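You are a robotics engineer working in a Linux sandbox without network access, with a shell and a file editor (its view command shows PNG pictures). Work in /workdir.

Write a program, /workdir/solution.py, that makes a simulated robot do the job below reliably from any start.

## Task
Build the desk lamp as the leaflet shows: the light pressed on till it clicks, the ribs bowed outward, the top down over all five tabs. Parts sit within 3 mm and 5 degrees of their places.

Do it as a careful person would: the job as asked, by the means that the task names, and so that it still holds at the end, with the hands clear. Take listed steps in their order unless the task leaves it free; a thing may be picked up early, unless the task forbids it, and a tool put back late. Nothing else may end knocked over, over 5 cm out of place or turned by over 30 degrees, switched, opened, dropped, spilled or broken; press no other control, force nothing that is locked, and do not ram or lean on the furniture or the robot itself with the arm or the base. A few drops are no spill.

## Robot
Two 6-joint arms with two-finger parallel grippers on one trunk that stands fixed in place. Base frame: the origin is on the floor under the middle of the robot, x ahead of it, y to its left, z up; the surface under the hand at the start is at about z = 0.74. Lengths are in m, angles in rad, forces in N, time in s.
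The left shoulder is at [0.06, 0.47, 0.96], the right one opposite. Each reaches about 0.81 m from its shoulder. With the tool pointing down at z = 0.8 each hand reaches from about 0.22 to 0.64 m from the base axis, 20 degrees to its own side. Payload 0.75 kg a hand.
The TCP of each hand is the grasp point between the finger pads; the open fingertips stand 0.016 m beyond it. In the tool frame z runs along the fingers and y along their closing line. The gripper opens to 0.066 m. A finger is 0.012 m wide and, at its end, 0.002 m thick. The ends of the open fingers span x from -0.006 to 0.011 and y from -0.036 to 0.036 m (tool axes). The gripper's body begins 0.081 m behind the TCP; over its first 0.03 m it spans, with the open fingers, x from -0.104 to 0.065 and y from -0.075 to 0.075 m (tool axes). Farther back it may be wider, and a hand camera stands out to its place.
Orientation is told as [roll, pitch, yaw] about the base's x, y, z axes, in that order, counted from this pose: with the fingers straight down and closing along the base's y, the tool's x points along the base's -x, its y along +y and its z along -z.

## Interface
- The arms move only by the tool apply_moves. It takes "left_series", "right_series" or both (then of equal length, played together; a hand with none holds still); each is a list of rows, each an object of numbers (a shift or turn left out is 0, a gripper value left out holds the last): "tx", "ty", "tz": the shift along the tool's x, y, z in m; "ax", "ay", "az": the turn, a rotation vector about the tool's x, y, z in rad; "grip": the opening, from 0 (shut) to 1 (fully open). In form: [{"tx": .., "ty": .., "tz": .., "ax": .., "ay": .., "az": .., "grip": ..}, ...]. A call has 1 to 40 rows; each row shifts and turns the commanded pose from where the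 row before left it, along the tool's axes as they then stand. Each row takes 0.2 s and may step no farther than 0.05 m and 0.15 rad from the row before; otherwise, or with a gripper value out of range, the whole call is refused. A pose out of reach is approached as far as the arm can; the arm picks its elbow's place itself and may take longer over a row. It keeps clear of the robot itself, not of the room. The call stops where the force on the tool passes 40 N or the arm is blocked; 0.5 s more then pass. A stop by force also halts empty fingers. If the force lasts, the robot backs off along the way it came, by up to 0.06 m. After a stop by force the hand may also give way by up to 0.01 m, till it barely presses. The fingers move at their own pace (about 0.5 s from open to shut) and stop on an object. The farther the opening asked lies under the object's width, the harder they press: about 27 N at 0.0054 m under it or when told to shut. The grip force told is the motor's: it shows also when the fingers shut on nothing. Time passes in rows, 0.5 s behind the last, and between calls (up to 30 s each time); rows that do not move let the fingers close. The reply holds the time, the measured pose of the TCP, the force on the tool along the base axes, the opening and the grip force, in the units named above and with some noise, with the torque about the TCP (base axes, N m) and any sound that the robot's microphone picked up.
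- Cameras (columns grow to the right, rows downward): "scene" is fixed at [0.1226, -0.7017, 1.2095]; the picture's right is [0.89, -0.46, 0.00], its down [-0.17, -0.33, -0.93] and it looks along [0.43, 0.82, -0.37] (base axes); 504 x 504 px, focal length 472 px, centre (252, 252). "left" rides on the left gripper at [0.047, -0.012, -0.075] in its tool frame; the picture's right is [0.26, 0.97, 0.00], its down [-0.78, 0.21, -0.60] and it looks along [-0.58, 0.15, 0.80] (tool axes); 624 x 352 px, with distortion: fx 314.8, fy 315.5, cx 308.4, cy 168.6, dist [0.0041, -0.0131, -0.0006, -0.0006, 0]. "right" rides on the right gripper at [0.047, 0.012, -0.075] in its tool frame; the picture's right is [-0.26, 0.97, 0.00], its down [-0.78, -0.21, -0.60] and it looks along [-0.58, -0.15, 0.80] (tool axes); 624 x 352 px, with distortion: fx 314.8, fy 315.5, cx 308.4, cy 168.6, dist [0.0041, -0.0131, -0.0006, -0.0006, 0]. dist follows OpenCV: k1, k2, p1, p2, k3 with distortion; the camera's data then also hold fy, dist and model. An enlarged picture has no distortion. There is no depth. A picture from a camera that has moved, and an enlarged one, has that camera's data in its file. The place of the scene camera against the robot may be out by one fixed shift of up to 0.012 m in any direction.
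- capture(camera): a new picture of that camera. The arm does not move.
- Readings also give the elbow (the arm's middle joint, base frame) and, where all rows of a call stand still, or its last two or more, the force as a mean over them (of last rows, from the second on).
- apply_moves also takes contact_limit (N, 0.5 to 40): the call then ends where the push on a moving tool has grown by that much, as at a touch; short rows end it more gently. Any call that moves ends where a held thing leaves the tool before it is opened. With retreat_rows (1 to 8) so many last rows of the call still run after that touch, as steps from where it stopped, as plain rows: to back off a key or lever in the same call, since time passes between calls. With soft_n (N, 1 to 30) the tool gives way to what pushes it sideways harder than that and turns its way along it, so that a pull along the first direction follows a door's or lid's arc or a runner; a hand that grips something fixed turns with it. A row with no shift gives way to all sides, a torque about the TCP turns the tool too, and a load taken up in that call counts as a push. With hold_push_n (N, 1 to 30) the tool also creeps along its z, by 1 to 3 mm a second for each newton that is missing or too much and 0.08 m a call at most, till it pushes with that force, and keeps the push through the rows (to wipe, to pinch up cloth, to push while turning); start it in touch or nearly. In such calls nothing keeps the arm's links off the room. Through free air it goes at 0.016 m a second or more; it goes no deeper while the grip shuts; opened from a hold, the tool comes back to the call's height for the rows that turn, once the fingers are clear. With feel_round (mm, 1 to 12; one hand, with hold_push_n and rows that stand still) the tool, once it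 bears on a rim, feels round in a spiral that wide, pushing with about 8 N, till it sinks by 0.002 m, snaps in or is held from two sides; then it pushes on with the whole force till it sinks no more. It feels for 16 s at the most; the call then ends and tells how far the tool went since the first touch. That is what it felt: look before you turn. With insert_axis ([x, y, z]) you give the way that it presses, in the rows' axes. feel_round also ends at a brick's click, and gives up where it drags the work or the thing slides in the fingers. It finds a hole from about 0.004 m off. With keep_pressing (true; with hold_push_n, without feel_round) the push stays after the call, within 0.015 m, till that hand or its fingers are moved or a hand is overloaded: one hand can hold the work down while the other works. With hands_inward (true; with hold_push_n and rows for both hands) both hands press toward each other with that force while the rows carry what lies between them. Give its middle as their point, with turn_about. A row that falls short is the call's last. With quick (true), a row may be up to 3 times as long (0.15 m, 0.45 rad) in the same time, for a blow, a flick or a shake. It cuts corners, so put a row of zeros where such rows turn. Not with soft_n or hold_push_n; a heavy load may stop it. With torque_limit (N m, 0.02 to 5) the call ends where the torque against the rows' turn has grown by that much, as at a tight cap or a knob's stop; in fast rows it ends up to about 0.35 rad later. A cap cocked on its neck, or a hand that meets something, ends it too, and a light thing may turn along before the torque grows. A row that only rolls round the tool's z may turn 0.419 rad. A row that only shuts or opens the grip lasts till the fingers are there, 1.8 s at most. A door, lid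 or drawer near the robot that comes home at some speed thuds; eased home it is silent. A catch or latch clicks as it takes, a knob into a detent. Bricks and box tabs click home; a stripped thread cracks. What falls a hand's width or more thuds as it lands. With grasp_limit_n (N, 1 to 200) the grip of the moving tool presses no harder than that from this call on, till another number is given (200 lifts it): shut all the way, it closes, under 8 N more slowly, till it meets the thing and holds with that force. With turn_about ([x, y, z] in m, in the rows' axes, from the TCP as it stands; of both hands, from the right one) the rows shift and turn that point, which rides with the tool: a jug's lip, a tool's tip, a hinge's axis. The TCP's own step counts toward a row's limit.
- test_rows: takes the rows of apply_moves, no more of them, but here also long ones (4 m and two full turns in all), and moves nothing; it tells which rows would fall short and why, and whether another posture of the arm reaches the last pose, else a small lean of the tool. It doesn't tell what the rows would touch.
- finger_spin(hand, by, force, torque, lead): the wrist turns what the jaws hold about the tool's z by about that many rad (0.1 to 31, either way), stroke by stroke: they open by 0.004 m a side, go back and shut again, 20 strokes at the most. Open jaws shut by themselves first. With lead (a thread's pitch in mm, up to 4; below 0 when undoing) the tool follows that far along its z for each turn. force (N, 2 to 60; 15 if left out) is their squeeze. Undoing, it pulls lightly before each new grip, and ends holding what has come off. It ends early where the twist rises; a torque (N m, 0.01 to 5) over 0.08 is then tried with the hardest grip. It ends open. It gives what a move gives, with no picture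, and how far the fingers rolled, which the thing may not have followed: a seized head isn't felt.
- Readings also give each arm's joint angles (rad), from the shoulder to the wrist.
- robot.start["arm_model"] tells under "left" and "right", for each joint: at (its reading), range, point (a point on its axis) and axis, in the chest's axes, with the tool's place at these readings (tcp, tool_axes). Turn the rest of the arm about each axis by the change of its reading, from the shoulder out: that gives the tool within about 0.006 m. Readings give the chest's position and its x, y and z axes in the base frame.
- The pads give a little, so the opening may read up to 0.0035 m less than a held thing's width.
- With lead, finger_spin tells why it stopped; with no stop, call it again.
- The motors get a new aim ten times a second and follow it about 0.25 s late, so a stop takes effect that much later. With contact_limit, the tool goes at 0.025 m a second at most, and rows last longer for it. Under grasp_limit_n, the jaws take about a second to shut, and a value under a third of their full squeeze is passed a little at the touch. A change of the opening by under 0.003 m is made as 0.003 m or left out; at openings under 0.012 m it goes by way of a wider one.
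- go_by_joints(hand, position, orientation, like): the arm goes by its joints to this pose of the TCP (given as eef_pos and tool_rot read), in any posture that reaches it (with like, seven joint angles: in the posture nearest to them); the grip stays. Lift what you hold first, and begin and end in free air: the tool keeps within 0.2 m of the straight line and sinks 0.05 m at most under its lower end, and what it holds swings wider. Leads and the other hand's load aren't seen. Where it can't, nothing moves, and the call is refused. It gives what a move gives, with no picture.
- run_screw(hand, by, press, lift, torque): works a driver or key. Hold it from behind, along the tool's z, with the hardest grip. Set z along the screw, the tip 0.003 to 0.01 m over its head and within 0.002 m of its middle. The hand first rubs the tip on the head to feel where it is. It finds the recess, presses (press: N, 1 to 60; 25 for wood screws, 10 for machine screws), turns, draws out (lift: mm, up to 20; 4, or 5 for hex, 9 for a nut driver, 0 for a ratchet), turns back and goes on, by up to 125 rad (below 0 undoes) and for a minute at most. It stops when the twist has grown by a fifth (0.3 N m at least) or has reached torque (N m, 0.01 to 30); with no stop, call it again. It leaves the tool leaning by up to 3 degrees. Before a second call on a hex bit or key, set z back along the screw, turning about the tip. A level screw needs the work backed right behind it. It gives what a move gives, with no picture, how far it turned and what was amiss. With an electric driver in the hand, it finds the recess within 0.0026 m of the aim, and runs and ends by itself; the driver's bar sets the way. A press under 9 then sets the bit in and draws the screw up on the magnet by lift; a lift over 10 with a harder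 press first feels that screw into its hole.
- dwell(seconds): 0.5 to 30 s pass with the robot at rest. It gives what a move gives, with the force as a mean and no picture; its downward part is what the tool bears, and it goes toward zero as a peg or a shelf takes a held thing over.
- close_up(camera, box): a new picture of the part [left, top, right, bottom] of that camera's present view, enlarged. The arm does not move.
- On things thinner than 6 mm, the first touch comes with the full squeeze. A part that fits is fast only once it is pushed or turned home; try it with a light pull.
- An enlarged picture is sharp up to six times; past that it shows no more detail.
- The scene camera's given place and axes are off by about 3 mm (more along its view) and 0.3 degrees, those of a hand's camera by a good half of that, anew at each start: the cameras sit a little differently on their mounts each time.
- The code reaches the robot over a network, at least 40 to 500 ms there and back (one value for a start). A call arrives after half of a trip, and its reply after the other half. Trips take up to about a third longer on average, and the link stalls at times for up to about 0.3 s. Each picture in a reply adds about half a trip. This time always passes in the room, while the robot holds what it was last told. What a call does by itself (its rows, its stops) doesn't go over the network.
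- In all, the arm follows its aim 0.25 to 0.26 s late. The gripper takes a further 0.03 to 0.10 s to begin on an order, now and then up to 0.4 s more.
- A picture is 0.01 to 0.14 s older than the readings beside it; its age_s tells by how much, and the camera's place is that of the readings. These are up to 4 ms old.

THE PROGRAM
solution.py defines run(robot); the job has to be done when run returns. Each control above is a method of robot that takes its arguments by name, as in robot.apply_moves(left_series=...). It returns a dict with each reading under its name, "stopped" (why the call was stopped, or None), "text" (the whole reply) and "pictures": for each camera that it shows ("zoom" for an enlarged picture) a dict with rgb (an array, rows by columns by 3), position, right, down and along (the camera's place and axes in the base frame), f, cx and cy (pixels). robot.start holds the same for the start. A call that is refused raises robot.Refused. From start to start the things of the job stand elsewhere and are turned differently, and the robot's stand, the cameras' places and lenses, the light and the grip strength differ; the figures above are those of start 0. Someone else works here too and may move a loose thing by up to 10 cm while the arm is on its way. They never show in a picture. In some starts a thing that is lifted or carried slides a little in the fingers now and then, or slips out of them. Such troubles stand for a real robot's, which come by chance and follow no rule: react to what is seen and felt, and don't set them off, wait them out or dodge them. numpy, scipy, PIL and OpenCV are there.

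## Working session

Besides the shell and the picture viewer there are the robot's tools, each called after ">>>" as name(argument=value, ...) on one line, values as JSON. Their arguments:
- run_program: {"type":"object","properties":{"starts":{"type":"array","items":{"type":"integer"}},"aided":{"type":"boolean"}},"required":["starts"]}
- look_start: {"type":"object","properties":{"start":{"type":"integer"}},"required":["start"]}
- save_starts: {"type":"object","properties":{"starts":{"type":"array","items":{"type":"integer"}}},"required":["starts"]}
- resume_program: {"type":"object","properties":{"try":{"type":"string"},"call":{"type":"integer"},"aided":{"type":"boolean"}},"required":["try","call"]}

Start 0 reads:
time_s: 0.0
left_eef_pos: [0.3417, 0.0924, 1.0329]
left_tool_rot: [0.019, 0.012, -0.002]
left_wrist_force: [-0.4, -0.2, -0.1]
left_moment: [-0.01, -0.01, 0.02]
left_grip_width: 0.066
left_gripper_force: 0.0
left_joint angles: [0.93, 0.419, 0.0, 1.077, 0.0, 1.67, 0.927]
left_elbow: [0.1651, 0.3289, 1.2099]
right_eef_pos: [0.3964, -0.2456, 1.0149]
right_tool_rot: [-0.012, 0.016, 0.005]
right_wrist_force: [0.6, 0.1, 0.3]
right_moment: [0.03, 0.0, 0.0]
right_grip_width: 0.066
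right_gripper_force: 0.0
right_joint angles: [0.59, 0.173, 0.0, 1.503, -0.002, 1.487, 0.583]
right_elbow: [0.151, -0.409, 1.245]
chest position: [-0.0, 0.0, 0.9599]
chest axes: [[1.0, 0.0, 0.0], [0.0, 1.0, 0.0], [0.0, 0.0, 1.0]]
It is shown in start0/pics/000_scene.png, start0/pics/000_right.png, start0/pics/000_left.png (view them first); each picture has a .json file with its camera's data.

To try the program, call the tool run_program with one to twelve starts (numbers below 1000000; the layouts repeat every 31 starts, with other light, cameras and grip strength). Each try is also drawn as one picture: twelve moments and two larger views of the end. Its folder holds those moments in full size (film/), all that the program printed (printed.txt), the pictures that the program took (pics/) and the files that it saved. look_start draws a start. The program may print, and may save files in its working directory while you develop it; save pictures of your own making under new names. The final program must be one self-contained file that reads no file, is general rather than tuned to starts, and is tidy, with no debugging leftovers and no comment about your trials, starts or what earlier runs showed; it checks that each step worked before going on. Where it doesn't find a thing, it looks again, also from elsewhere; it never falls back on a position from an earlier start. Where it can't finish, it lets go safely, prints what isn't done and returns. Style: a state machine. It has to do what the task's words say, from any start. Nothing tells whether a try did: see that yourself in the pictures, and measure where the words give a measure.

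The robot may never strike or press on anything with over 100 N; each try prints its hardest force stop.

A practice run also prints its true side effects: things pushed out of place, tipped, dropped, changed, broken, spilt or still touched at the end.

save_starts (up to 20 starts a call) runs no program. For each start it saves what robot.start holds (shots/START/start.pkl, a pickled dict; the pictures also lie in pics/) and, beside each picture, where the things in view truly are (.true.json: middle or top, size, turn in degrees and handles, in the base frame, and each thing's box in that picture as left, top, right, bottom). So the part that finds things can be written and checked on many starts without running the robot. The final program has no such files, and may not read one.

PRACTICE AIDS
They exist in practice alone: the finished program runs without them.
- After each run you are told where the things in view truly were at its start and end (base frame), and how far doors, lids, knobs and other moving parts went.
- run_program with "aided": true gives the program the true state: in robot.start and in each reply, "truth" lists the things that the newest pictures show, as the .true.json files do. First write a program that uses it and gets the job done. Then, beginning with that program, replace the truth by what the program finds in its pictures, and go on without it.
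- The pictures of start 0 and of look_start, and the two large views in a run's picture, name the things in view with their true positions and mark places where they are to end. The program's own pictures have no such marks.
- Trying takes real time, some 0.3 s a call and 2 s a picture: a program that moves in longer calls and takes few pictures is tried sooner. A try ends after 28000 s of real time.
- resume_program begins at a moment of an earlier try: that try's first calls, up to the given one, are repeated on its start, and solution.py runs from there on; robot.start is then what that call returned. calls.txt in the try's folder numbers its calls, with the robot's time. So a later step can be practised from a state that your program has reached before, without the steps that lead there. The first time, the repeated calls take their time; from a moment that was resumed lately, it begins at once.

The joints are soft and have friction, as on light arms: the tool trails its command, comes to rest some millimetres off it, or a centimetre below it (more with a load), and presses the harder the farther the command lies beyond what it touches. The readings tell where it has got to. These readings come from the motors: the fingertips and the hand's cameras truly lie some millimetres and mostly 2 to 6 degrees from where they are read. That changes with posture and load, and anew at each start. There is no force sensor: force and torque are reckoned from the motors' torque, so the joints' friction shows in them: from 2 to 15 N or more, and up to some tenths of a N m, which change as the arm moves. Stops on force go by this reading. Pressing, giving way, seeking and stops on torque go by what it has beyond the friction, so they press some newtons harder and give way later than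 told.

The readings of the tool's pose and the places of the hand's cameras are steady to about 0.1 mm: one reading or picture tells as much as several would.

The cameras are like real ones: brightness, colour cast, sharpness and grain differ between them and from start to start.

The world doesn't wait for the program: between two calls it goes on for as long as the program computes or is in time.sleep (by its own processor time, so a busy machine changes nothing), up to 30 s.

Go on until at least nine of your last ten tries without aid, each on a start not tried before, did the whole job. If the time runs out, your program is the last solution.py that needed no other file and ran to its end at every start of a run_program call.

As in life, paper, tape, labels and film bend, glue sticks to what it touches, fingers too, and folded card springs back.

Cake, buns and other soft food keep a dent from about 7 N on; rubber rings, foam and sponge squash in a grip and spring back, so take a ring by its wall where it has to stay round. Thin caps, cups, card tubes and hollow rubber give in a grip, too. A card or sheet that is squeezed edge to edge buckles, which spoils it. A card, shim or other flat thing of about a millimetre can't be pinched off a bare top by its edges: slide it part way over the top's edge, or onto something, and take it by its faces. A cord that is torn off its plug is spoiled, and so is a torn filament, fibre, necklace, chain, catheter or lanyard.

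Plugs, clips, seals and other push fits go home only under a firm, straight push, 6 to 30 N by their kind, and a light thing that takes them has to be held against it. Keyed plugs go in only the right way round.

```bash
cd /workdir; ls -laR . | head -50; for f in start0/pics/*.json; do echo $f; cat $f; echo; done; nproc; free -g; python3 -c "import numpy, scipy, cv2, PIL; print(numpy.__version__, scipy.__version__, cv2.__version__)"
```

```text
.:
total 16
drwxr-xr-x  4 agent agent 4096 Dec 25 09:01 .
drwxr-xr-x 22 root  root  4096 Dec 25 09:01 ..
drwxr-xr-x  2 agent agent 4096 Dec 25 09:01 pics
drwxr-xr-x  3 agent agent 4096 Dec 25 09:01 start0

./pics:
total 8
drwxr-xr-x 2 agent agent 4096 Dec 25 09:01 .
drwxr-xr-x 4 agent agent 4096 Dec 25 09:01 ..

./start0:
total 12
drwxr-xr-x 3 agent agent 4096 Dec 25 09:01 .
drwxr-xr-x 4 agent agent 4096 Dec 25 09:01 ..
drwxr-xr-x 2 agent agent 4096 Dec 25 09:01 pics

./start0/pics:
total 944
drwxr-xr-x 2 agent agent   4096 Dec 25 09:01 .
drwxr-xr-x 3 agent agent   4096 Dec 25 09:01 ..
-rw-r--r-- 1 agent agent    277 Jan  1  1970 000_left.json
-rw-r--r-- 1 agent agent 338056 Jan  1  1970 000_left.png
-rw-r--r-- 1 agent agent    278 Jan  1  1970 000_right.json
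-rw-r--r-- 1 agent agent 253351 Jan  1  1970 000_right.png
-rw-r--r-- 1 agent agent    199 Jan  1  1970 000_scene.json
-rw-r--r-- 1 agent agent 351231 Jan  1  1970 000_scene.png
start0/pics/000_left.json
{"position": [0.2941, 0.0788, 1.109], "right": [-0.2532, 0.9671, 0.0207], "down": [0.7844, 0.1928, 0.5895], "along": [0.5661, 0.1655, -0.8075], "f": 314.8, "cx": 308.4, "cy": 168.6, "fy": 315.5, "dist": [0.0041, -0.0131, -0.0006, -0.0006, 0], "model": "radial", "age_s": 0.024}
start0/pics/000_right.json
{"position": [0.35, -0.2328, 1.0912], "right": [0.2502, 0.9681, -0.0167], "down": [0.787, -0.1933, 0.5859], "along": [0.5641, -0.1597, -0.8102], "f": 314.8, "cx": 308.4, "cy": 168.6, "fy": 315.5, "dist": [0.0041, -0.0131, -0.0006, -0.0006, 0], "model": "radial", "age_s": 0.014}
start0/pics/000_scene.json
{"position": [0.1226, -0.7017, 1.2095], "right": [0.8866, -0.4625, 0.0], "down": [-0.1727, -0.3311, -0.9277], "along": [0.4291, 0.8225, -0.3734], "f": 472.5, "cx": 252.0, "cy": 252.0, "age_s": 0.114}
2
               total        used        free      shared  buff/cache   available
Mem:               3           0           3           0           0           3
Swap:              0           0           0
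2.3.5 1.16.1 4.12.0
```

View /workdir/start0/pics/000_scene.png

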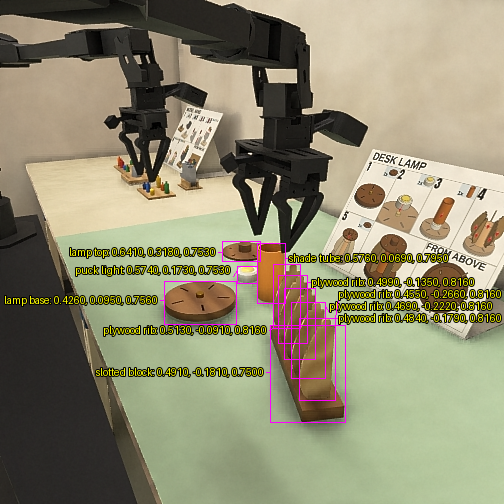

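View /workdir/start0/pics/000_right.png

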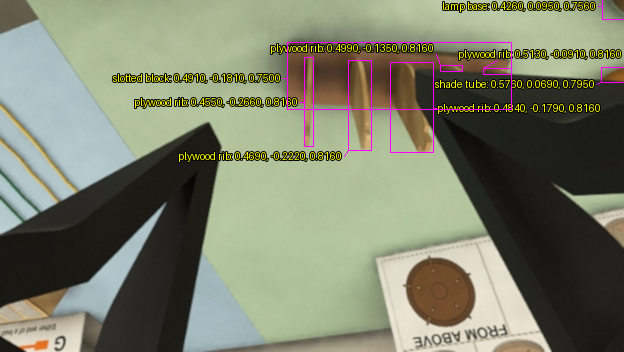

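View /workdir/start0/pics/000_left.png

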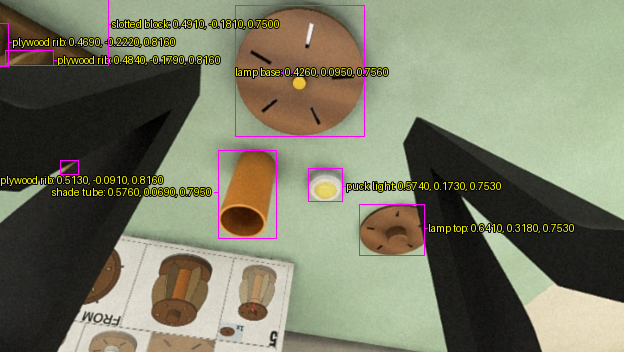

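>>> save_starts(starts=[0,1,2,3,4,5,6,7,8,9,10,11,12,13,14,15,16,17,18,19])

```text
shots/0: start.pkl, pics/000_scene.true.json, pics/000_right.true.json, pics/000_left.true.json
shots/1: start.pkl, pics/000_scene.true.json, pics/000_right.true.json, pics/000_left.true.json
shots/2: start.pkl, pics/000_scene.true.json, pics/000_right.true.json, pics/000_left.true.json
shots/3: start.pkl, pics/000_scene.true.json, pics/000_right.true.json, pics/000_left.true.json
shots/4: start.pkl, pics/000_scene.true.json, pics/000_right.true.json, pics/000_left.true.json
shots/5: start.pkl, pics/000_scene.true.json, pics/000_right.true.json, pics/000_left.true.json
shots/6: start.pkl, pics/000_scene.true.json, pics/000_right.true.json, pics/000_left.true.json
shots/7: start.pkl, pics/000_scene.true.json, pics/000_right.true.json, pics/000_left.true.json
shots/8: start.pkl, pics/000_scene.true.json, pics/000_right.true.json, pics/000_left.true.json
shots/9: start.pkl, pics/000_scene.true.json, pics/000_right.true.json, pics/000_left.true.json
shots/10: start.pkl, pics/000_scene.true.json, pics/000_right.true.json, pics/000_left.true.json
shots/11: start.pkl, pics/000_scene.true.json, pics/000_right.true.json, pics/000_left.true.json
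shots/12: start.pkl, pics/000_scene.true.json, pics/000_right.true.json, pics/000_left.true.json
shots/13: start.pkl, pics/000_scene.true.json, pics/000_right.true.json, pics/000_left.true.json
shots/14: start.pkl, pics/000_scene.true.json, pics/000_right.true.json, pics/000_left.true.json
shots/15: start.pkl, pics/000_scene.true.json, pics/000_right.true.json, pics/000_left.true.json
shots/16: start.pkl, pics/000_scene.true.json, pics/000_right.true.json, pics/000_left.true.json
shots/17: start.pkl, pics/000_scene.true.json, pics/000_right.true.json, pics/000_left.true.json
shots/18: start.pkl, pics/000_scene.true.json, pics/000_right.true.json, pics/000_left.true.json
shots/19: start.pkl, pics/000_scene.true.json, pics/000_right.true.json, pics/000_left.true.json
```

>>> look_start(start=1)

```text
time_s: 0.0
left_eef_pos: [0.3487, 0.0511, 0.9546]
left_tool_rot: [0.021, 0.014, -0.003]
left_wrist_force: [-0.3, -0.1, -0.9]
left_moment: [0.02, 0.0, 0.0]
left_grip_width: 0.066
left_gripper_force: 0.0
left_joint angles: [0.967, 0.583, 0.0, 1.068, 0.0, 1.517, 0.963]
left_elbow: [0.182, 0.2929, 1.1781]
right_eef_pos: [0.3473, -0.2324, 1.0404]
right_tool_rot: [-0.012, 0.016, 0.002]
right_wrist_force: [-0.2, -0.3, 0.0]
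right_moment: [0.01, 0.03, 0.0]
right_grip_width: 0.066
right_gripper_force: 0.0
right_joint angles: [0.689, 0.059, 0.0, 1.566, 0.002, 1.538, 0.689]
right_elbow: [0.12, -0.4211, 1.256]
chest position: [-0.0, 0.0001, 0.9599]
chest axes: [[1.0, 0.0004, 0.0], [-0.0004, 1.0, 0.0], [0.0, 0.0, 1.0]]
pictures: runs/002_start1/pics/000_scene.png, runs/002_start1/pics/000_right.png, runs/002_start1/pics/000_left.png
```

>>> save_starts(starts=[20,21,22,23,24,25,26,27,28,29,30])

```text
shots/20: start.pkl, pics/000_scene.true.json, pics/000_right.true.json, pics/000_left.true.json
shots/21: start.pkl, pics/000_scene.true.json, pics/000_right.true.json, pics/000_left.true.json
shots/22: start.pkl, pics/000_scene.true.json, pics/000_right.true.json, pics/000_left.true.json
shots/23: start.pkl, pics/000_scene.true.json, pics/000_right.true.json, pics/000_left.true.json
shots/24: start.pkl, pics/000_scene.true.json, pics/000_right.true.json, pics/000_left.true.json
shots/25: start.pkl, pics/000_scene.true.json, pics/000_right.true.json, pics/000_left.true.json
shots/26: start.pkl, pics/000_scene.true.json, pics/000_right.true.json, pics/000_left.true.json
shots/27: start.pkl, pics/000_scene.true.json, pics/000_right.true.json, pics/000_left.true.json
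shots/28: start.pkl, pics/000_scene.true.json, pics/000_right.true.json, pics/000_left.true.json
shots/29: start.pkl, pics/000_scene.true.json, pics/000_right.true.json, pics/000_left.true.json
shots/30: start.pkl, pics/000_scene.true.json, pics/000_right.true.json, pics/000_left.true.json
```

```bash
cd /workdir; ls -R shots/0; cat shots/0/pics/000_scene.true.json; echo; python3 -c "
import pickle
d=pickle.load(open('shots/0/start.pkl','rb'))
for k,v in d.items():
    if k=='pictures':
        for c,p in v.items(): print(c,{a:(b.shape if a=='rgb' else b) for a,b in p.items()})
    else: print(k,repr(v))
"
```

```text
shots/0:
pics
start.pkl

shots/0/pics:
000_left.json
000_left.png
000_left.true.json
000_right.json
000_right.png
000_right.true.json
000_scene.json
000_scene.png
000_scene.true.json
{"time_s": 0.0, "things": [{"name": "lamp base", "centre": [0.426, 0.095, 0.756], "size": [0.144, 0.144, 0.033], "yaw": -87.0, "tilt": 0, "foot_top_z": [0.74, 0.773], "box": [164, 281, 236, 324]}, {"name": "shade tube", "centre": [0.576, 0.069, 0.795], "size": [0.056, 0.056, 0.111], "yaw": -148.0, "tilt": 0, "foot_top_z": [0.74, 0.851], "box": [257, 243, 285, 303]}, {"name": "plywood rib", "centre": [0.513, -0.091, 0.816], "size": [0.046, 0.004, 0.143], "yaw": 161.0, "tilt": 0, "foot_top_z": [0.744, 0.887], "box": [273, 264, 300, 328]}, {"name": "plywood rib", "centre": [0.499, -0.135, 0.816], "size": [0.046, 0.004, 0.143], "yaw": 161.0, "tilt": 0, "foot_top_z": [0.744, 0.887], "box": [278, 275, 307, 343]}, {"name": "plywood rib", "centre": [0.484, -0.179, 0.816], "size": [0.046, 0.004, 0.143], "yaw": 161.0, "tilt": 0, "foot_top_z": [0.744, 0.887], "box": [284, 288, 315, 359]}, {"name": "plywood rib", "centre": [0.469, -0.222, 0.816], "size": [0.046, 0.004, 0.143], "yaw": 161.0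, "tilt": 0, "foot_top_z": [0.744, 0.887], "box": [291, 302, 325, 378]}, {"name": "plywood rib", "centre": [0.455, -0.266, 0.816], "size": [0.046, 0.004, 0.143], "yaw": 161.0, "tilt": 0, "foot_top_z": [0.744, 0.887], "box": [299, 318, 335, 400]}, {"name": "lamp top", "centre": [0.641, 0.318, 0.753], "size": [0.12, 0.12, 0.026], "yaw": 76.0, "tilt": 0, "foot_top_z": [0.74, 0.766], "box": [222, 241, 260, 261]}, {"name": "puck light", "centre": [0.574, 0.173, 0.753], "size": [0.049, 0.049, 0.027], "yaw": 45.0, "tilt": 0, "foot_top_z": [0.74, 0.767], "box": [237, 266, 257, 283]}, {"name": "slotted block", "centre": [0.491, -0.181, 0.75], "size": [0.23, 0.06, 0.02], "yaw": -109.0, "tilt": 0, "foot_top_z": [0.74, 0.76], "box": [270, 325, 345, 422]}]}
stopped None
text 'time_s: 0.0\nleft_eef_pos: [0.3417, 0.0924, 1.0329]\nleft_tool_rot: [0.019, 0.012, -0.002]\nleft_wrist_force: [-0.4, -0.2, -0.1]\nleft_moment: [-0.01, -0.01, 0.02]\nleft_grip_width: 0.066\nleft_gripper_force: 0.0\nleft_joint angles: [0.93, 0.419, 0.0, 1.077, 0.0, 1.67, 0.927]\nleft_elbow: [0.1651, 0.3289, 1.2099]\nright_eef_pos: [0.3964, -0.2456, 1.0149]\nright_tool_rot: [-0.012, 0.016, 0.005]\nright_wrist_force: [0.6, 0.1, 0.3]\nright_moment: [0.03, 0.0, 0.0]\nright_grip_width: 0.066\nright_gripper_force: 0.0\nright_joint angles: [0.59, 0.173, 0.0, 1.503, -0.002, 1.487, 0.583]\nright_elbow: [0.151, -0.409, 1.245]\nchest position: [-0.0, 0.0, 0.9599]\nchest axes: [[1.0, 0.0, 0.0], [0.0, 1.0, 0.0], [0.0, 0.0, 1.0]]'
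time_s 0.0
left_eef_pos [0.3417, 0.0924, 1.0329]
left_tool_rot [0.019, 0.012, -0.002]
left_wrist_force [-0.4, -0.2, -0.1]
left_moment [-0.01, -0.01, 0.02]
left_grip_width 0.066
left_gripper_force 0.0
left_joint angles [0.93, 0.419, 0.0, 1.077, 0.0, 1.67, 0.927]
left_elbow [0.1651, 0.3289, 1.2099]
right_eef_pos [0.3964, -0.2456, 1.0149]
right_tool_rot [-0.012, 0.016, 0.005]
right_wrist_force [0.6, 0.1, 0.3]
right_moment [0.03, 0.0, 0.0]
right_grip_width 0.066
right_gripper_force 0.0
right_joint angles [0.59, 0.173, 0.0, 1.503, -0.002, 1.487, 0.583]
right_elbow [0.151, -0.409, 1.245]
chest position [-0.0, 0.0, 0.9599]
chest axes [[1.0, 0.0, 0.0], [0.0, 1.0, 0.0], [0.0, 0.0, 1.0]]
scene {'position': array([ 0.1226, -0.7017,  1.2095]), 'right': array([ 0.8866, -0.4625,  0.    ]), 'down': array([-0.1727, -0.3311, -0.9277]), 'along': array([ 0.4291,  0.8225, -0.3734]), 'f': 472.5, 'cx': 252.0, 'cy': 252.0, 'age_s': 0.114, 'rgb': (504, 504, 3)}
right {'position': array([ 0.35  , -0.2328,  1.0912]), 'right': array([ 0.2502,  0.9681, -0.0167]), 'down': array([ 0.787 , -0.1933,  0.5859]), 'along': array([ 0.5641, -0.1597, -0.8102]), 'f': 314.8, 'cx': 308.4, 'cy': 168.6, 'fy': 315.5, 'dist': array([ 0.0041, -0.0131, -0.0006, -0.0006,  0.    ]), 'model': 'radial', 'age_s': 0.014, 'rgb': (352, 624, 3)}
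left {'position': array([0.2941, 0.0788, 1.109 ]), 'right': array([-0.2532,  0.9671,  0.0207]), 'down': array([0.7844, 0.1928, 0.5895]), 'along': array([ 0.5661,  0.1655, -0.8075]), 'f': 314.8, 'cx': 308.4, 'cy': 168.6, 'fy': 315.5, 'dist': array([ 0.0041, -0.0131, -0.0006, -0.0006,  0.    ]), 'model': 'radial', 'age_s': 0.024, 'rgb': (352, 624, 3)}
arm_model {'left': {'at': [0.93044, 0.41818, 0.0, 1.07652, -0.00052, 1.66958, 0.92694], 'range': [[-3.05433, 3.05433], [-1.81514, 1.22173], [0.0, 0.0], [0.03491, 3.10669], [-3.05433, 3.05433], [-1.8326, 2.19911], [-3.05433, 3.05433]], 'point': [[0.06, 0.47, -0.048], [0.06, 0.47, 0.0], [0.06, 0.47, 0.0], [0.1653, 0.3287, 0.25], [0.2845, 0.1688, 0.2651], [0.3441, 0.0888, 0.2727], [0.3427, 0.0907, 0.168]], 'axis': [[0.0, 0.0, -1.0], [0.8018, 0.5975, 0.0], [0.0, 0.0, 0.0], [0.8018, 0.5975, 0.0], [-0.5958, 0.7995, -0.0759], [0.8018, 0.5976, 0.0005], [0.0132, -0.0185, 0.9997]], 'slides': [False, False, False, False, False, False, False], 'tcp': [0.3415, 0.0925, 0.073], 'tool_axes': [[-0.9999, 0.0024, 0.0124], [0.0027, 0.9998, 0.0185], [-0.0124, 0.0185, -0.9998]]}, 'right': {'at': [0.58905, 0.17191, 0.0, 1.5022, -0.00087, 1.48789, 0.58259], 'range': [[-3.05433, 3.05433], [-1.81514, 1.22173], [0.0, 0.0], [0.03491, 3.10669], [-3.05433, 3.05433], [-1.8326, 2.19911], [-3.05433, 3.05433]], 'point': [[0.06, -0.47, -0.0481], [0.06, -0.47, 0.0], [0.06, -0.47, 0.0], [0.1515, -0.4089, 0.2854], [0.3169, -0.2983, 0.2647], [0.3996, -0.2431, 0.2544], [0.3978, -0.2443, 0.1497]], 'axis': [[0.0, 0.0, 1.0], [-0.5556, 0.8314, 0.0], [0.0, 0.0, 0.0], [-0.5556, 0.8314, 0.0], [0.827, 0.5527, -0.1032], [-0.5557, 0.8314, -0.0009], [-0.0165, -0.0121, -0.9998]], 'slides': [False, False, False, False, False, False, False], 'tcp': [0.3964, -0.2455, 0.0547], 'tool_axes':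 [[-0.9999, -0.0057, 0.0157], [-0.0059, 0.9999, -0.012], [-0.0157, -0.0121, -0.9998]]}}
```

```bash
cd /workdir; cat > /tmp/lay.py <<'E'
import json,glob,pickle
for s in range(31):
    th={}
    seen={}
    for c in ['scene','left','right']:
        t=json.load(open(f'shots/{s}/pics/000_{c}.true.json'))['things']
        for x in t:
            th[(x['name'],tuple(x['centre']))]=x
            seen.setdefault((x['name'],tuple(x['centre'])),[]).append(c[0])
    d=pickle.load(open(f'shots/{s}/start.pkl','rb'))
    print('start',s, d['left_eef_pos'], d['right_eef_pos'], d['pictures']['scene']['position'], d['pictures']['scene']['along'], d['pictures']['scene']['f'],d['chest position'])
    for k in sorted(th):
        x=th[k]
        print('   ',x['name'],x['centre'],x['size'],x['yaw'],x['foot_top_z'],''.join(seen[k]))
E
python3 /tmp/lay.py | head -150
```

```text
start 0 [0.3417, 0.0924, 1.0329] [0.3964, -0.2456, 1.0149] [ 0.1226 -0.7017  1.2095] [ 0.4291  0.8225 -0.3734] 472.5 [-0.0, 0.0, 0.9599]
    lamp base [0.426, 0.095, 0.756] [0.144, 0.144, 0.033] -87.0 [0.74, 0.773] slr
    lamp top [0.641, 0.318, 0.753] [0.12, 0.12, 0.026] 76.0 [0.74, 0.766] slr
    plywood rib [0.455, -0.266, 0.816] [0.046, 0.004, 0.143] 161.0 [0.744, 0.887] slr
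    plywood rib [0.469, -0.222, 0.816] [0.046, 0.004, 0.143] 161.0 [0.744, 0.887] slr
    plywood rib [0.484, -0.179, 0.816] [0.046, 0.004, 0.143] 161.0 [0.744, 0.887] slr
    plywood rib [0.499, -0.135, 0.816] [0.046, 0.004, 0.143] 161.0 [0.744, 0.887] slr
    plywood rib [0.513, -0.091, 0.816] [0.046, 0.004, 0.143] 161.0 [0.744, 0.887] slr
    puck light [0.574, 0.173, 0.753] [0.049, 0.049, 0.027] 45.0 [0.74, 0.767] slr
    shade tube [0.576, 0.069, 0.795] [0.056, 0.056, 0.111] -148.0 [0.74, 0.851] slr
    slotted block [0.491, -0.181, 0.75] [0.23, 0.06, 0.02] -109.0 [0.74, 0.76] slr
start 1 [0.3487, 0.0511, 0.9546] [0.3473, -0.2324, 1.0404] [0.0898 1.155  1.1146] [ 0.2745 -0.9409 -0.1984] 692.4 [-0.0, 0.0001, 0.9599]
    lamp base [0.53, 0.079, 0.756] [0.144, 0.144, 0.033] -87.0 [0.74, 0.773] slr
    lamp top [0.456, 0.291, 0.753] [0.12, 0.12, 0.026] -80.0 [0.74, 0.766] slr
    plywood rib [0.428, -0.339, 0.816] [0.046, 0.004, 0.143] 168.0 [0.744, 0.887] slr
    plywood rib [0.437, -0.294, 0.816] [0.046, 0.004, 0.143] 168.0 [0.744, 0.887] slr
    plywood rib [0.447, -0.249, 0.816] [0.046, 0.004, 0.143] 168.0 [0.744, 0.887] slr
    plywood rib [0.456, -0.204, 0.816] [0.046, 0.004, 0.143] 168.0 [0.744, 0.887] slr
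    plywood rib [0.466, -0.159, 0.816] [0.046, 0.004, 0.143] 168.0 [0.744, 0.887] slr
    puck light [0.587, -0.049, 0.753] [0.049, 0.049, 0.027] -113.0 [0.74, 0.767] slr
    shade tube [0.359, 0.116, 0.795] [0.056, 0.056, 0.111] -89.0 [0.74, 0.851] slr
    slotted block [0.453, -0.251, 0.75] [0.23, 0.06, 0.02] -102.0 [0.74, 0.76] slr
start 2 [0.334, 0.114, 0.9914] [0.3624, -0.2065, 0.9865] [0.076  0.8948 1.1765] [ 0.4301 -0.8074 -0.404 ] 596.8 [0.0001, 0.0001, 0.96]
    lamp base [0.503, 0.165, 0.756] [0.144, 0.144, 0.033] 63.0 [0.74, 0.773] slr
    lamp top [0.416, 0.473, 0.753] [0.12, 0.12, 0.026] -96.0 [0.74, 0.766] slr
    leaflet [0.737, 0.045, 0.873] [0.42, 0.193, 0.265] -97.0 [0.74, 1.005] slr
    plywood rib [0.519, -0.062, 0.816] [0.046, 0.004, 0.143] -174.0 [0.744, 0.887] slr
    plywood rib [0.524, -0.107, 0.816] [0.046, 0.004, 0.143] -174.0 [0.744, 0.887] slr
    plywood rib [0.528, -0.153, 0.816] [0.046, 0.004, 0.143] -174.0 [0.744, 0.887] slr
    plywood rib [0.533, -0.199, 0.816] [0.046, 0.004, 0.143] -174.0 [0.744, 0.887] slr
    plywood rib [0.537, -0.245, 0.816] [0.046, 0.004, 0.143] -174.0 [0.744, 0.887] slr
    puck light [0.355, 0.092, 0.753] [0.049, 0.049, 0.027] -85.0 [0.74, 0.767] slr
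    shade tube [0.634, 0.378, 0.795] [0.056, 0.056, 0.111] -87.0 [0.74, 0.851] slr
    slotted block [0.535, -0.153, 0.75] [0.23, 0.06, 0.02] -84.0 [0.74, 0.76] slr
start 3 [0.3393, 0.0974, 0.9927] [0.307, -0.1756, 1.0847] [ 0.0858 -0.6741  1.2651] [ 0.4025  0.774  -0.4888] 542.6 [-0.0002, 0.0, 0.9601]
    lamp base [0.416, 0.034, 0.756] [0.144, 0.144, 0.033] 138.0 [0.74, 0.773] slr
    lamp top [0.674, 0.299, 0.753] [0.12, 0.12, 0.026] 114.0 [0.74, 0.766] slr
    plywood rib [0.398, -0.123, 0.816] [0.046, 0.004, 0.143] -169.0 [0.744, 0.887] slr
    plywood rib [0.407, -0.168, 0.816] [0.046, 0.004, 0.143] -169.0 [0.744, 0.887] slr
    plywood rib [0.416, -0.213, 0.816] [0.046, 0.004, 0.143] -169.0 [0.744, 0.887] slr
    plywood rib [0.425, -0.258, 0.816] [0.046, 0.004, 0.143] -169.0 [0.744, 0.887] slr
    plywood rib [0.434, -0.303, 0.816] [0.046, 0.004, 0.143] -169.0 [0.744, 0.887] slr
    puck light [0.487, 0.238, 0.753] [0.049, 0.049, 0.027] 58.0 [0.74, 0.767] slr
    shade tube [0.576, 0.037, 0.795] [0.056, 0.056, 0.111] -25.0 [0.74, 0.851] slr
    slotted block [0.422, -0.212, 0.75] [0.23, 0.06, 0.02] -79.0 [0.74, 0.76] slr
start 4 [0.3774, 0.1781, 1.0018] [0.3387, -0.0997, 1.0218] [0.1976 0.9487 1.0789] [ 0.271  -0.9362 -0.2237] 534.6 [0.0003, 0.0001, 0.96]
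    lamp base [0.586, 0.119, 0.756] [0.144, 0.144, 0.033] -97.0 [0.74, 0.773] slr
    lamp top [0.589, 0.347, 0.753] [0.12, 0.12, 0.026] -100.0 [0.74, 0.766] slr
    plywood rib [0.362, -0.121, 0.816] [0.046, 0.004, 0.143] 167.0 [0.744, 0.887] slr
    plywood rib [0.372, -0.077, 0.816] [0.046, 0.004, 0.143] 167.0 [0.744, 0.887] slr
    plywood rib [0.383, -0.032, 0.816] [0.046, 0.004, 0.143] 167.0 [0.744, 0.887] slr
    plywood rib [0.393, 0.013, 0.816] [0.046, 0.004, 0.143] 167.0 [0.744, 0.887] slr
    plywood rib [0.404, 0.058, 0.816] [0.046, 0.004, 0.143] 167.0 [0.744, 0.887] slr
    puck light [0.448, 0.148, 0.753] [0.049, 0.049, 0.027] -143.0 [0.74, 0.767] slr
    shade tube [0.339, 0.233, 0.795] [0.056, 0.056, 0.111] 1.0 [0.74, 0.851] slr
    slotted block [0.389, -0.033, 0.75] [0.23, 0.06, 0.02] -103.0 [0.74, 0.76] slr
start 5 [0.2714, 0.0999, 1.0685] [0.3912, -0.1417, 0.9556] [0.2605 0.9752 1.2789] [ 0.1724 -0.8508 -0.4965] 477.7 [-0.0, -0.0001, 0.96]
    lamp base [0.579, 0.13, 0.756] [0.144, 0.144, 0.033] -130.0 [0.74, 0.773] slr
    lamp top [0.457, 0.501, 0.753] [0.12, 0.12, 0.026] -91.0 [0.74, 0.766] slr
    plywood rib [0.3, -0.053, 0.816] [0.046, 0.004, 0.143] -146.0 [0.744, 0.887] slr
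    plywood rib [0.325, -0.091, 0.816] [0.046, 0.004, 0.143] -146.0 [0.744, 0.887] slr
    plywood rib [0.351, -0.129, 0.816] [0.046, 0.004, 0.143] -146.0 [0.744, 0.887] slr
    plywood rib [0.377, -0.167, 0.816] [0.046, 0.004, 0.143] -146.0 [0.744, 0.887] slr
    plywood rib [0.403, -0.206, 0.816] [0.046, 0.004, 0.143] -146.0 [0.744, 0.887] slr
    puck light [0.328, 0.219, 0.753] [0.049, 0.049, 0.027] 13.0 [0.74, 0.767] slr
    shade tube [0.413, 0.049, 0.795] [0.056, 0.056, 0.111] -73.0 [0.74, 0.851] slr
    slotted block [0.357, -0.126, 0.75] [0.23, 0.06, 0.02] -56.0 [0.74, 0.76] slr
start 6 [0.3528, 0.2242, 0.9891] [0.3372, -0.1024, 1.0117] [0.0108 1.5218 1.2001] [ 0.333  -0.9094 -0.2492] 692.4 [0.0001, -0.0001, 0.96]
    lamp base [0.619, 0.098, 0.756] [0.144, 0.144, 0.033] 81.0 [0.74, 0.773] slr
    lamp top [0.591, 0.643, 0.753] [0.12, 0.12, 0.026] 50.0 [0.74, 0.766] slr
    plywood rib [0.323, -0.057, 0.816] [0.046, 0.004, 0.143] 148.0 [0.744, 0.887] slr
    plywood rib [0.348, -0.018, 0.816] [0.046, 0.004, 0.143] 148.0 [0.744, 0.887] slr
    plywood rib [0.372, 0.021, 0.816] [0.046, 0.004, 0.143] 148.0 [0.744, 0.887] slr
    plywood rib [0.396, 0.06, 0.816] [0.046, 0.004, 0.143] 148.0 [0.744, 0.887] slr
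    plywood rib [0.42, 0.099, 0.816] [0.046, 0.004, 0.143] 148.0 [0.744, 0.887] slr
    puck light [0.271, 0.311, 0.753] [0.049, 0.049, 0.027] -42.0 [0.74, 0.767] slr
    shade tube [0.385, 0.279, 0.795] [0.056, 0.056, 0.111] -164.0 [0.74, 0.851] slr
    slotted block [0.378, 0.018, 0.75] [0.23, 0.06, 0.02] -122.0 [0.74, 0.76] slr
start 7 [0.2799, 0.0744, 1.0476] [0.362, -0.2087, 1.0322] [ 0.1054 -0.6471  1.2404] [ 0.4708  0.766  -0.4377] 559.0 [0.0001, 0.0, 0.9602]
    lamp base [0.483, 0.012, 0.756] [0.144, 0.144, 0.033] -84.0 [0.74, 0.773] slr
    lamp top [0.405, 0.184, 0.753] [0.12, 0.12, 0.026] -2.0 [0.74, 0.766] slr
    plywood rib [0.512, -0.118, 0.816] [0.046, 0.004, 0.143] -167.0 [0.744, 0.887] slr
    plywood rib [0.523, -0.162, 0.816] [0.046, 0.004, 0.143] -167.0 [0.744, 0.887] slr
    plywood rib [0.533, -0.207, 0.816] [0.046, 0.004, 0.143] -167.0 [0.744, 0.887] slr
    plywood rib [0.544, -0.252, 0.816] [0.046, 0.004, 0.143] -167.0 [0.744, 0.887] slr
    plywood rib [0.554, -0.297, 0.816] [0.046, 0.004, 0.143] -167.0 [0.744, 0.887] slr
    puck light [0.557, 0.141, 0.753] [0.049, 0.049, 0.027] -127.0 [0.74, 0.767] slr
    shade tube [0.329, 0.025, 0.795] [0.056, 0.056, 0.111] 179.0 [0.74, 0.851] slr
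    slotted block [0.54, -0.206, 0.75] [0.23, 0.06, 0.02] -77.0 [0.74, 0.76] slr
start 8 [0.3514, 0.027, 1.0072] [0.3744, -0.2564, 1.0626] [ 0.1247 -0.7893  1.0887] [ 0.3937  0.8928 -0.219 ] 517.2 [0.0001, 0.0002, 0.9599]
    lamp base [0.407, -0.032, 0.756] [0.144, 0.144, 0.033] -63.0 [0.74, 0.773] slr
    lamp top [0.509, 0.365, 0.753] [0.12, 0.12, 0.026] 125.0 [0.74, 0.766] slr
    leaflet [0.761, 0.048, 0.873] [0.42, 0.193, 0.265] -95.0 [0.74, 1.005] slr
    plywood rib [0.545, -0.364, 0.816] [0.046, 0.004, 0.143] 175.0 [0.744, 0.887] slr
    plywood rib [0.549, -0.318, 0.816] [0.046, 0.004, 0.143] 175.0 [0.744, 0.887] slr
    plywood rib [0.553, -0.273, 0.816] [0.046, 0.004, 0.143] 175.0 [0.744, 0.887] slr
    plywood rib [0.556, -0.227, 0.816] [0.046, 0.004, 0.143] 175.0 [0.744, 0.887] slr
    plywood rib [0.56, -0.181, 0.816] [0.046, 0.004, 0.143] 175.0 [0.744, 0.887] slr
    puck light [0.464, 0.155, 0.753] [0.049, 0.049, 0.027] -118.0 [0.74, 0.767] slr
    shade tube [0.353, 0.183, 0.795] [0.056, 0.056, 0.111] -128.0 [0.74, 0.851] slr
    slotted block [0.559, -0.273, 0.75] [0.23, 0.06, 0.02] -95.0 [0.74, 0.76] slr
start 9 [0.3453, 0.0732, 0.9923] [0.3861, -0.2662, 1.0624] [0.0439 0.8289 1.2731] [ 0.4675 -0.7454 -0.4752] 566.3 [-0.0, 0.0001, 0.9601]
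    lamp base [0.594, 0.043, 0.756] [0.144, 0.144, 0.033] -177.0 [0.74, 0.773] slr
    lamp top [0.504, 0.479, 0.753] [0.12, 0.12, 0.026] -94.0 [0.74, 0.766] slr
    plywood rib [0.545, -0.278, 0.816] [0.046, 0.004, 0.143] 177.0 [0.744, 0.887] slr
    plywood rib [0.547, -0.232, 0.816] [0.046, 0.004, 0.143] 177.0 [0.744, 0.887] slr
    plywood rib [0.55, -0.186, 0.816] [0.046, 0.004, 0.143] 177.0 [0.744, 0.887] slr
    plywood rib [0.552, -0.141, 0.816] [0.046, 0.004, 0.143] 177.0 [0.744, 0.887] slr
    plywood rib [0.555, -0.095, 0.816] [0.046, 0.004, 0.143] 177.0 [0.744, 0.887] slr
    puck light [0.377, 0.031, 0.753] [0.049, 0.049, 0.027] 63.0 [0.74, 0.767] slr
    shade tube [0.472, 0.28, 0.795] [0.056, 0.056, 0.111] 5.0 [0.74, 0.851] slr
    slotted block [0.557, -0.187, 0.75] [0.23, 0.06, 0.02] -93.0 [0.74, 0.76] slr
start 10 [0.3312, 0.1225, 0.9822] [0.2668, -0.1114, 1.0786] [ 0.3609 -0.7607  1.2406] [ 0.12    0.9029 -0.4127] 395.4 [0.0001, 0.0001, 0.9601]
    lamp base [0.62, 0.093, 0.756] [0.144, 0.144, 0.033] -130.0 [0.74, 0.773] slr
    lamp top [0.422, 0.364, 0.753] [0.12, 0.12, 0.026] -88.0 [0.74, 0.766] slr
    plywood rib [0.403, -0.253, 0.816] [0.046, 0.004, 0.143] 145.0 [0.744, 0.887] slr
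    plywood rib [0.43, -0.215, 0.816] [0.046, 0.004, 0.143] 145.0 [0.744, 0.887] slr
    plywood rib [0.456, -0.177, 0.816] [0.046, 0.004, 0.143] 145.0 [0.744, 0.887] slr
    plywood rib [0.482, -0.14, 0.816] [0.046, 0.004, 0.143] 145.0 [0.744, 0.887] slr
    plywood rib [0.509, -0.102, 0.816] [0.046, 0.004, 0.143] 145.0 [0.744, 0.887] slr
    puck light [0.357, 0.179, 0.753] [0.049, 0.049, 0.027] 96.0 [0.74, 0.767] slr
    shade tube [0.449, 0.012, 0.795] [0.056, 0.056, 0.111] 98.0 [0.74, 0.851] slr
    slotted block [0.462, -0.181, 0.75] [0.23, 0.06, 0.02] -125.0 [0.74, 0.76] slr
start 11 [0.3876, 0.2359, 1.0056] [0.3327, -0.1179, 1.0081] [0.1923 1.0608 1.196 ] [ 0.2851 -0.885  -0.3681] 595.4 [-0.0001, 0.0, 0.9601]
    lamp base [0.561, 0.227, 0.756] [0.144, 0.144, 0.033] 13.0 [0.74, 0.773] slr
    lamp top [0.617, 0.521, 0.753] [0.12, 0.12, 0.026] -34.0 [0.74, 0.766] slr
    plywood rib [0.425, -0.197, 0.816] [0.046, 0.004, 0.143] 176.0 [0.744, 0.887] slr
    plywood rib [0.428, -0.152, 0.816] [0.046, 0.004, 0.143] 176.0 [0.744, 0.887] slr
    plywood rib [0.432, -0.106, 0.816] [0.046, 0.004, 0.143] 176.0 [0.744, 0.887] slr
    plywood rib [0.435, -0.06, 0.816] [0.046, 0.004, 0.143] 176.0 [0.744, 0.887] slr
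    plywood rib [0.438, -0.014, 0.816] [0.046, 0.004, 0.143] 176.0 [0.744, 0.887] slr
    puck light [0.338, 0.185, 0.753] [0.049, 0.049, 0.027] -138.0 [0.74, 0.767] slr
    shade tube [0.522, 0.382, 0.795] [0.056, 0.056, 0.111] 107.0 [0.74, 0.851] slr
    slotted block [0.438, -0.106, 0.75] [0.23, 0.06, 0.02] -94.0 [0.74, 0.76] slr
start 12 [0.3135, 0.1644, 1.0524] [0.2744, -0.0906, 1.0762] [-0.5098 -1.5618  1.711 ] [ 0.4542  0.8004 -0.3912] 692.4 [0.0, -0.0001, 0.96]
    lamp base [0.325, 0.133, 0.756] [0.144, 0.144, 0.033] -176.0 [0.74, 0.773] slr
    lamp top [0.673, 0.46, 0.753] [0.12, 0.12, 0.026] -41.0 [0.74, 0.766] slr
    plywood rib [0.449, -0.141, 0.816] [0.046, 0.004, 0.143] 164.0 [0.744, 0.887] slr
    plywood rib [0.462, -0.097, 0.816] [0.046, 0.004, 0.143] 164.0 [0.744, 0.887] slr
    plywood rib [0.475, -0.053, 0.816] [0.046, 0.004, 0.143] 164.0 [0.744, 0.887] slr
    plywood rib [0.488, -0.009, 0.816] [0.046, 0.004, 0.143] 164.0 [0.744, 0.887] slr
    plywood rib [0.501, 0.036, 0.816] [0.046, 0.004, 0.143] 164.0 [0.744, 0.887] slr
    puck light [0.398, 0.263, 0.753] [0.049, 0.049, 0.027] -61.0 [0.74, 0.767] slr
    shade tube [0.561, 0.191, 0.795] [0.056, 0.056, 0.111] -163.0 [0.74, 0.851] slr
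    slotted block [0.482, -0.055, 0.75] [0.23, 0.06, 0.02] -106.0 [0.74, 0.76] slr
start 13 [0.3806, 0.1721, 0.9792] [0.3288, -0.1275, 1.008] [ 0.0045 -0.9968  1.315 ] [ 0.3967  0.8419 -0.366 ] 692.4 [0.0, -0.0001, 0.9599]
    lamp base [0.486, 0.075, 0.756] [0.144, 0.144, 0.033] -142.0 [0.74, 0.773] slr
    lamp top [0.462, 0.426, 0.753] [0.12, 0.12, 0.026] -149.0 [0.74, 0.766] slr
    leaflet [0.749, -0.028, 0.873] [0.42, 0.193, 0.265] -87.0 [0.74, 1.005] slr
    plywood rib [0.445, -0.257, 0.816] [0.046, 0.004, 0.143] 178.0 [0.744, 0.887] slrTraceback (most recent call last):
  File "/tmp/lay.py", line 11, in <module>
    print('start',s, d['left_eef_pos'], d['right_eef_pos'], d['pictures']['scene']['position'], d['pictures']['scene']['along'], d['pictures']['scene']['f'],d['chest position'])
    ~~~~~^^^^^^^^^^^^^^^^^^^^^^^^^^^^^^^^^^^^^^^^^^^^^^^^^^^^^^^^^^^^^^^^^^^^^^^^^^^^^^^^^^^^^^^^^^^^^^^^^^^^^^^^^^^^^^^^^^^^^^^^^^^^^^^^^^^^^^^^^^^^^^^^^^^^^^^^^^^^^^^^^^^^^^^^
BrokenPipeError: [Errno 32] Broken pipe
```

```bash
cd /workdir; mkdir -p my; python3 -c "
from PIL import Image
import pickle
for part,rng in enumerate([range(0,12),range(12,24),range(24,31)]):
    W=Image.new('RGB',(504*4,504*3))
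    for i,s in enumerate(rng):
        d=pickle.load(open(f'shots/{s}/start.pkl','rb'))
        W.paste(Image.fromarray(d['pictures']['scene']['rgb']),(504*(i%4),504*(i//4)))
    W.save(f'my/scenes{part}.png')
"
```

```text
(no output)
```

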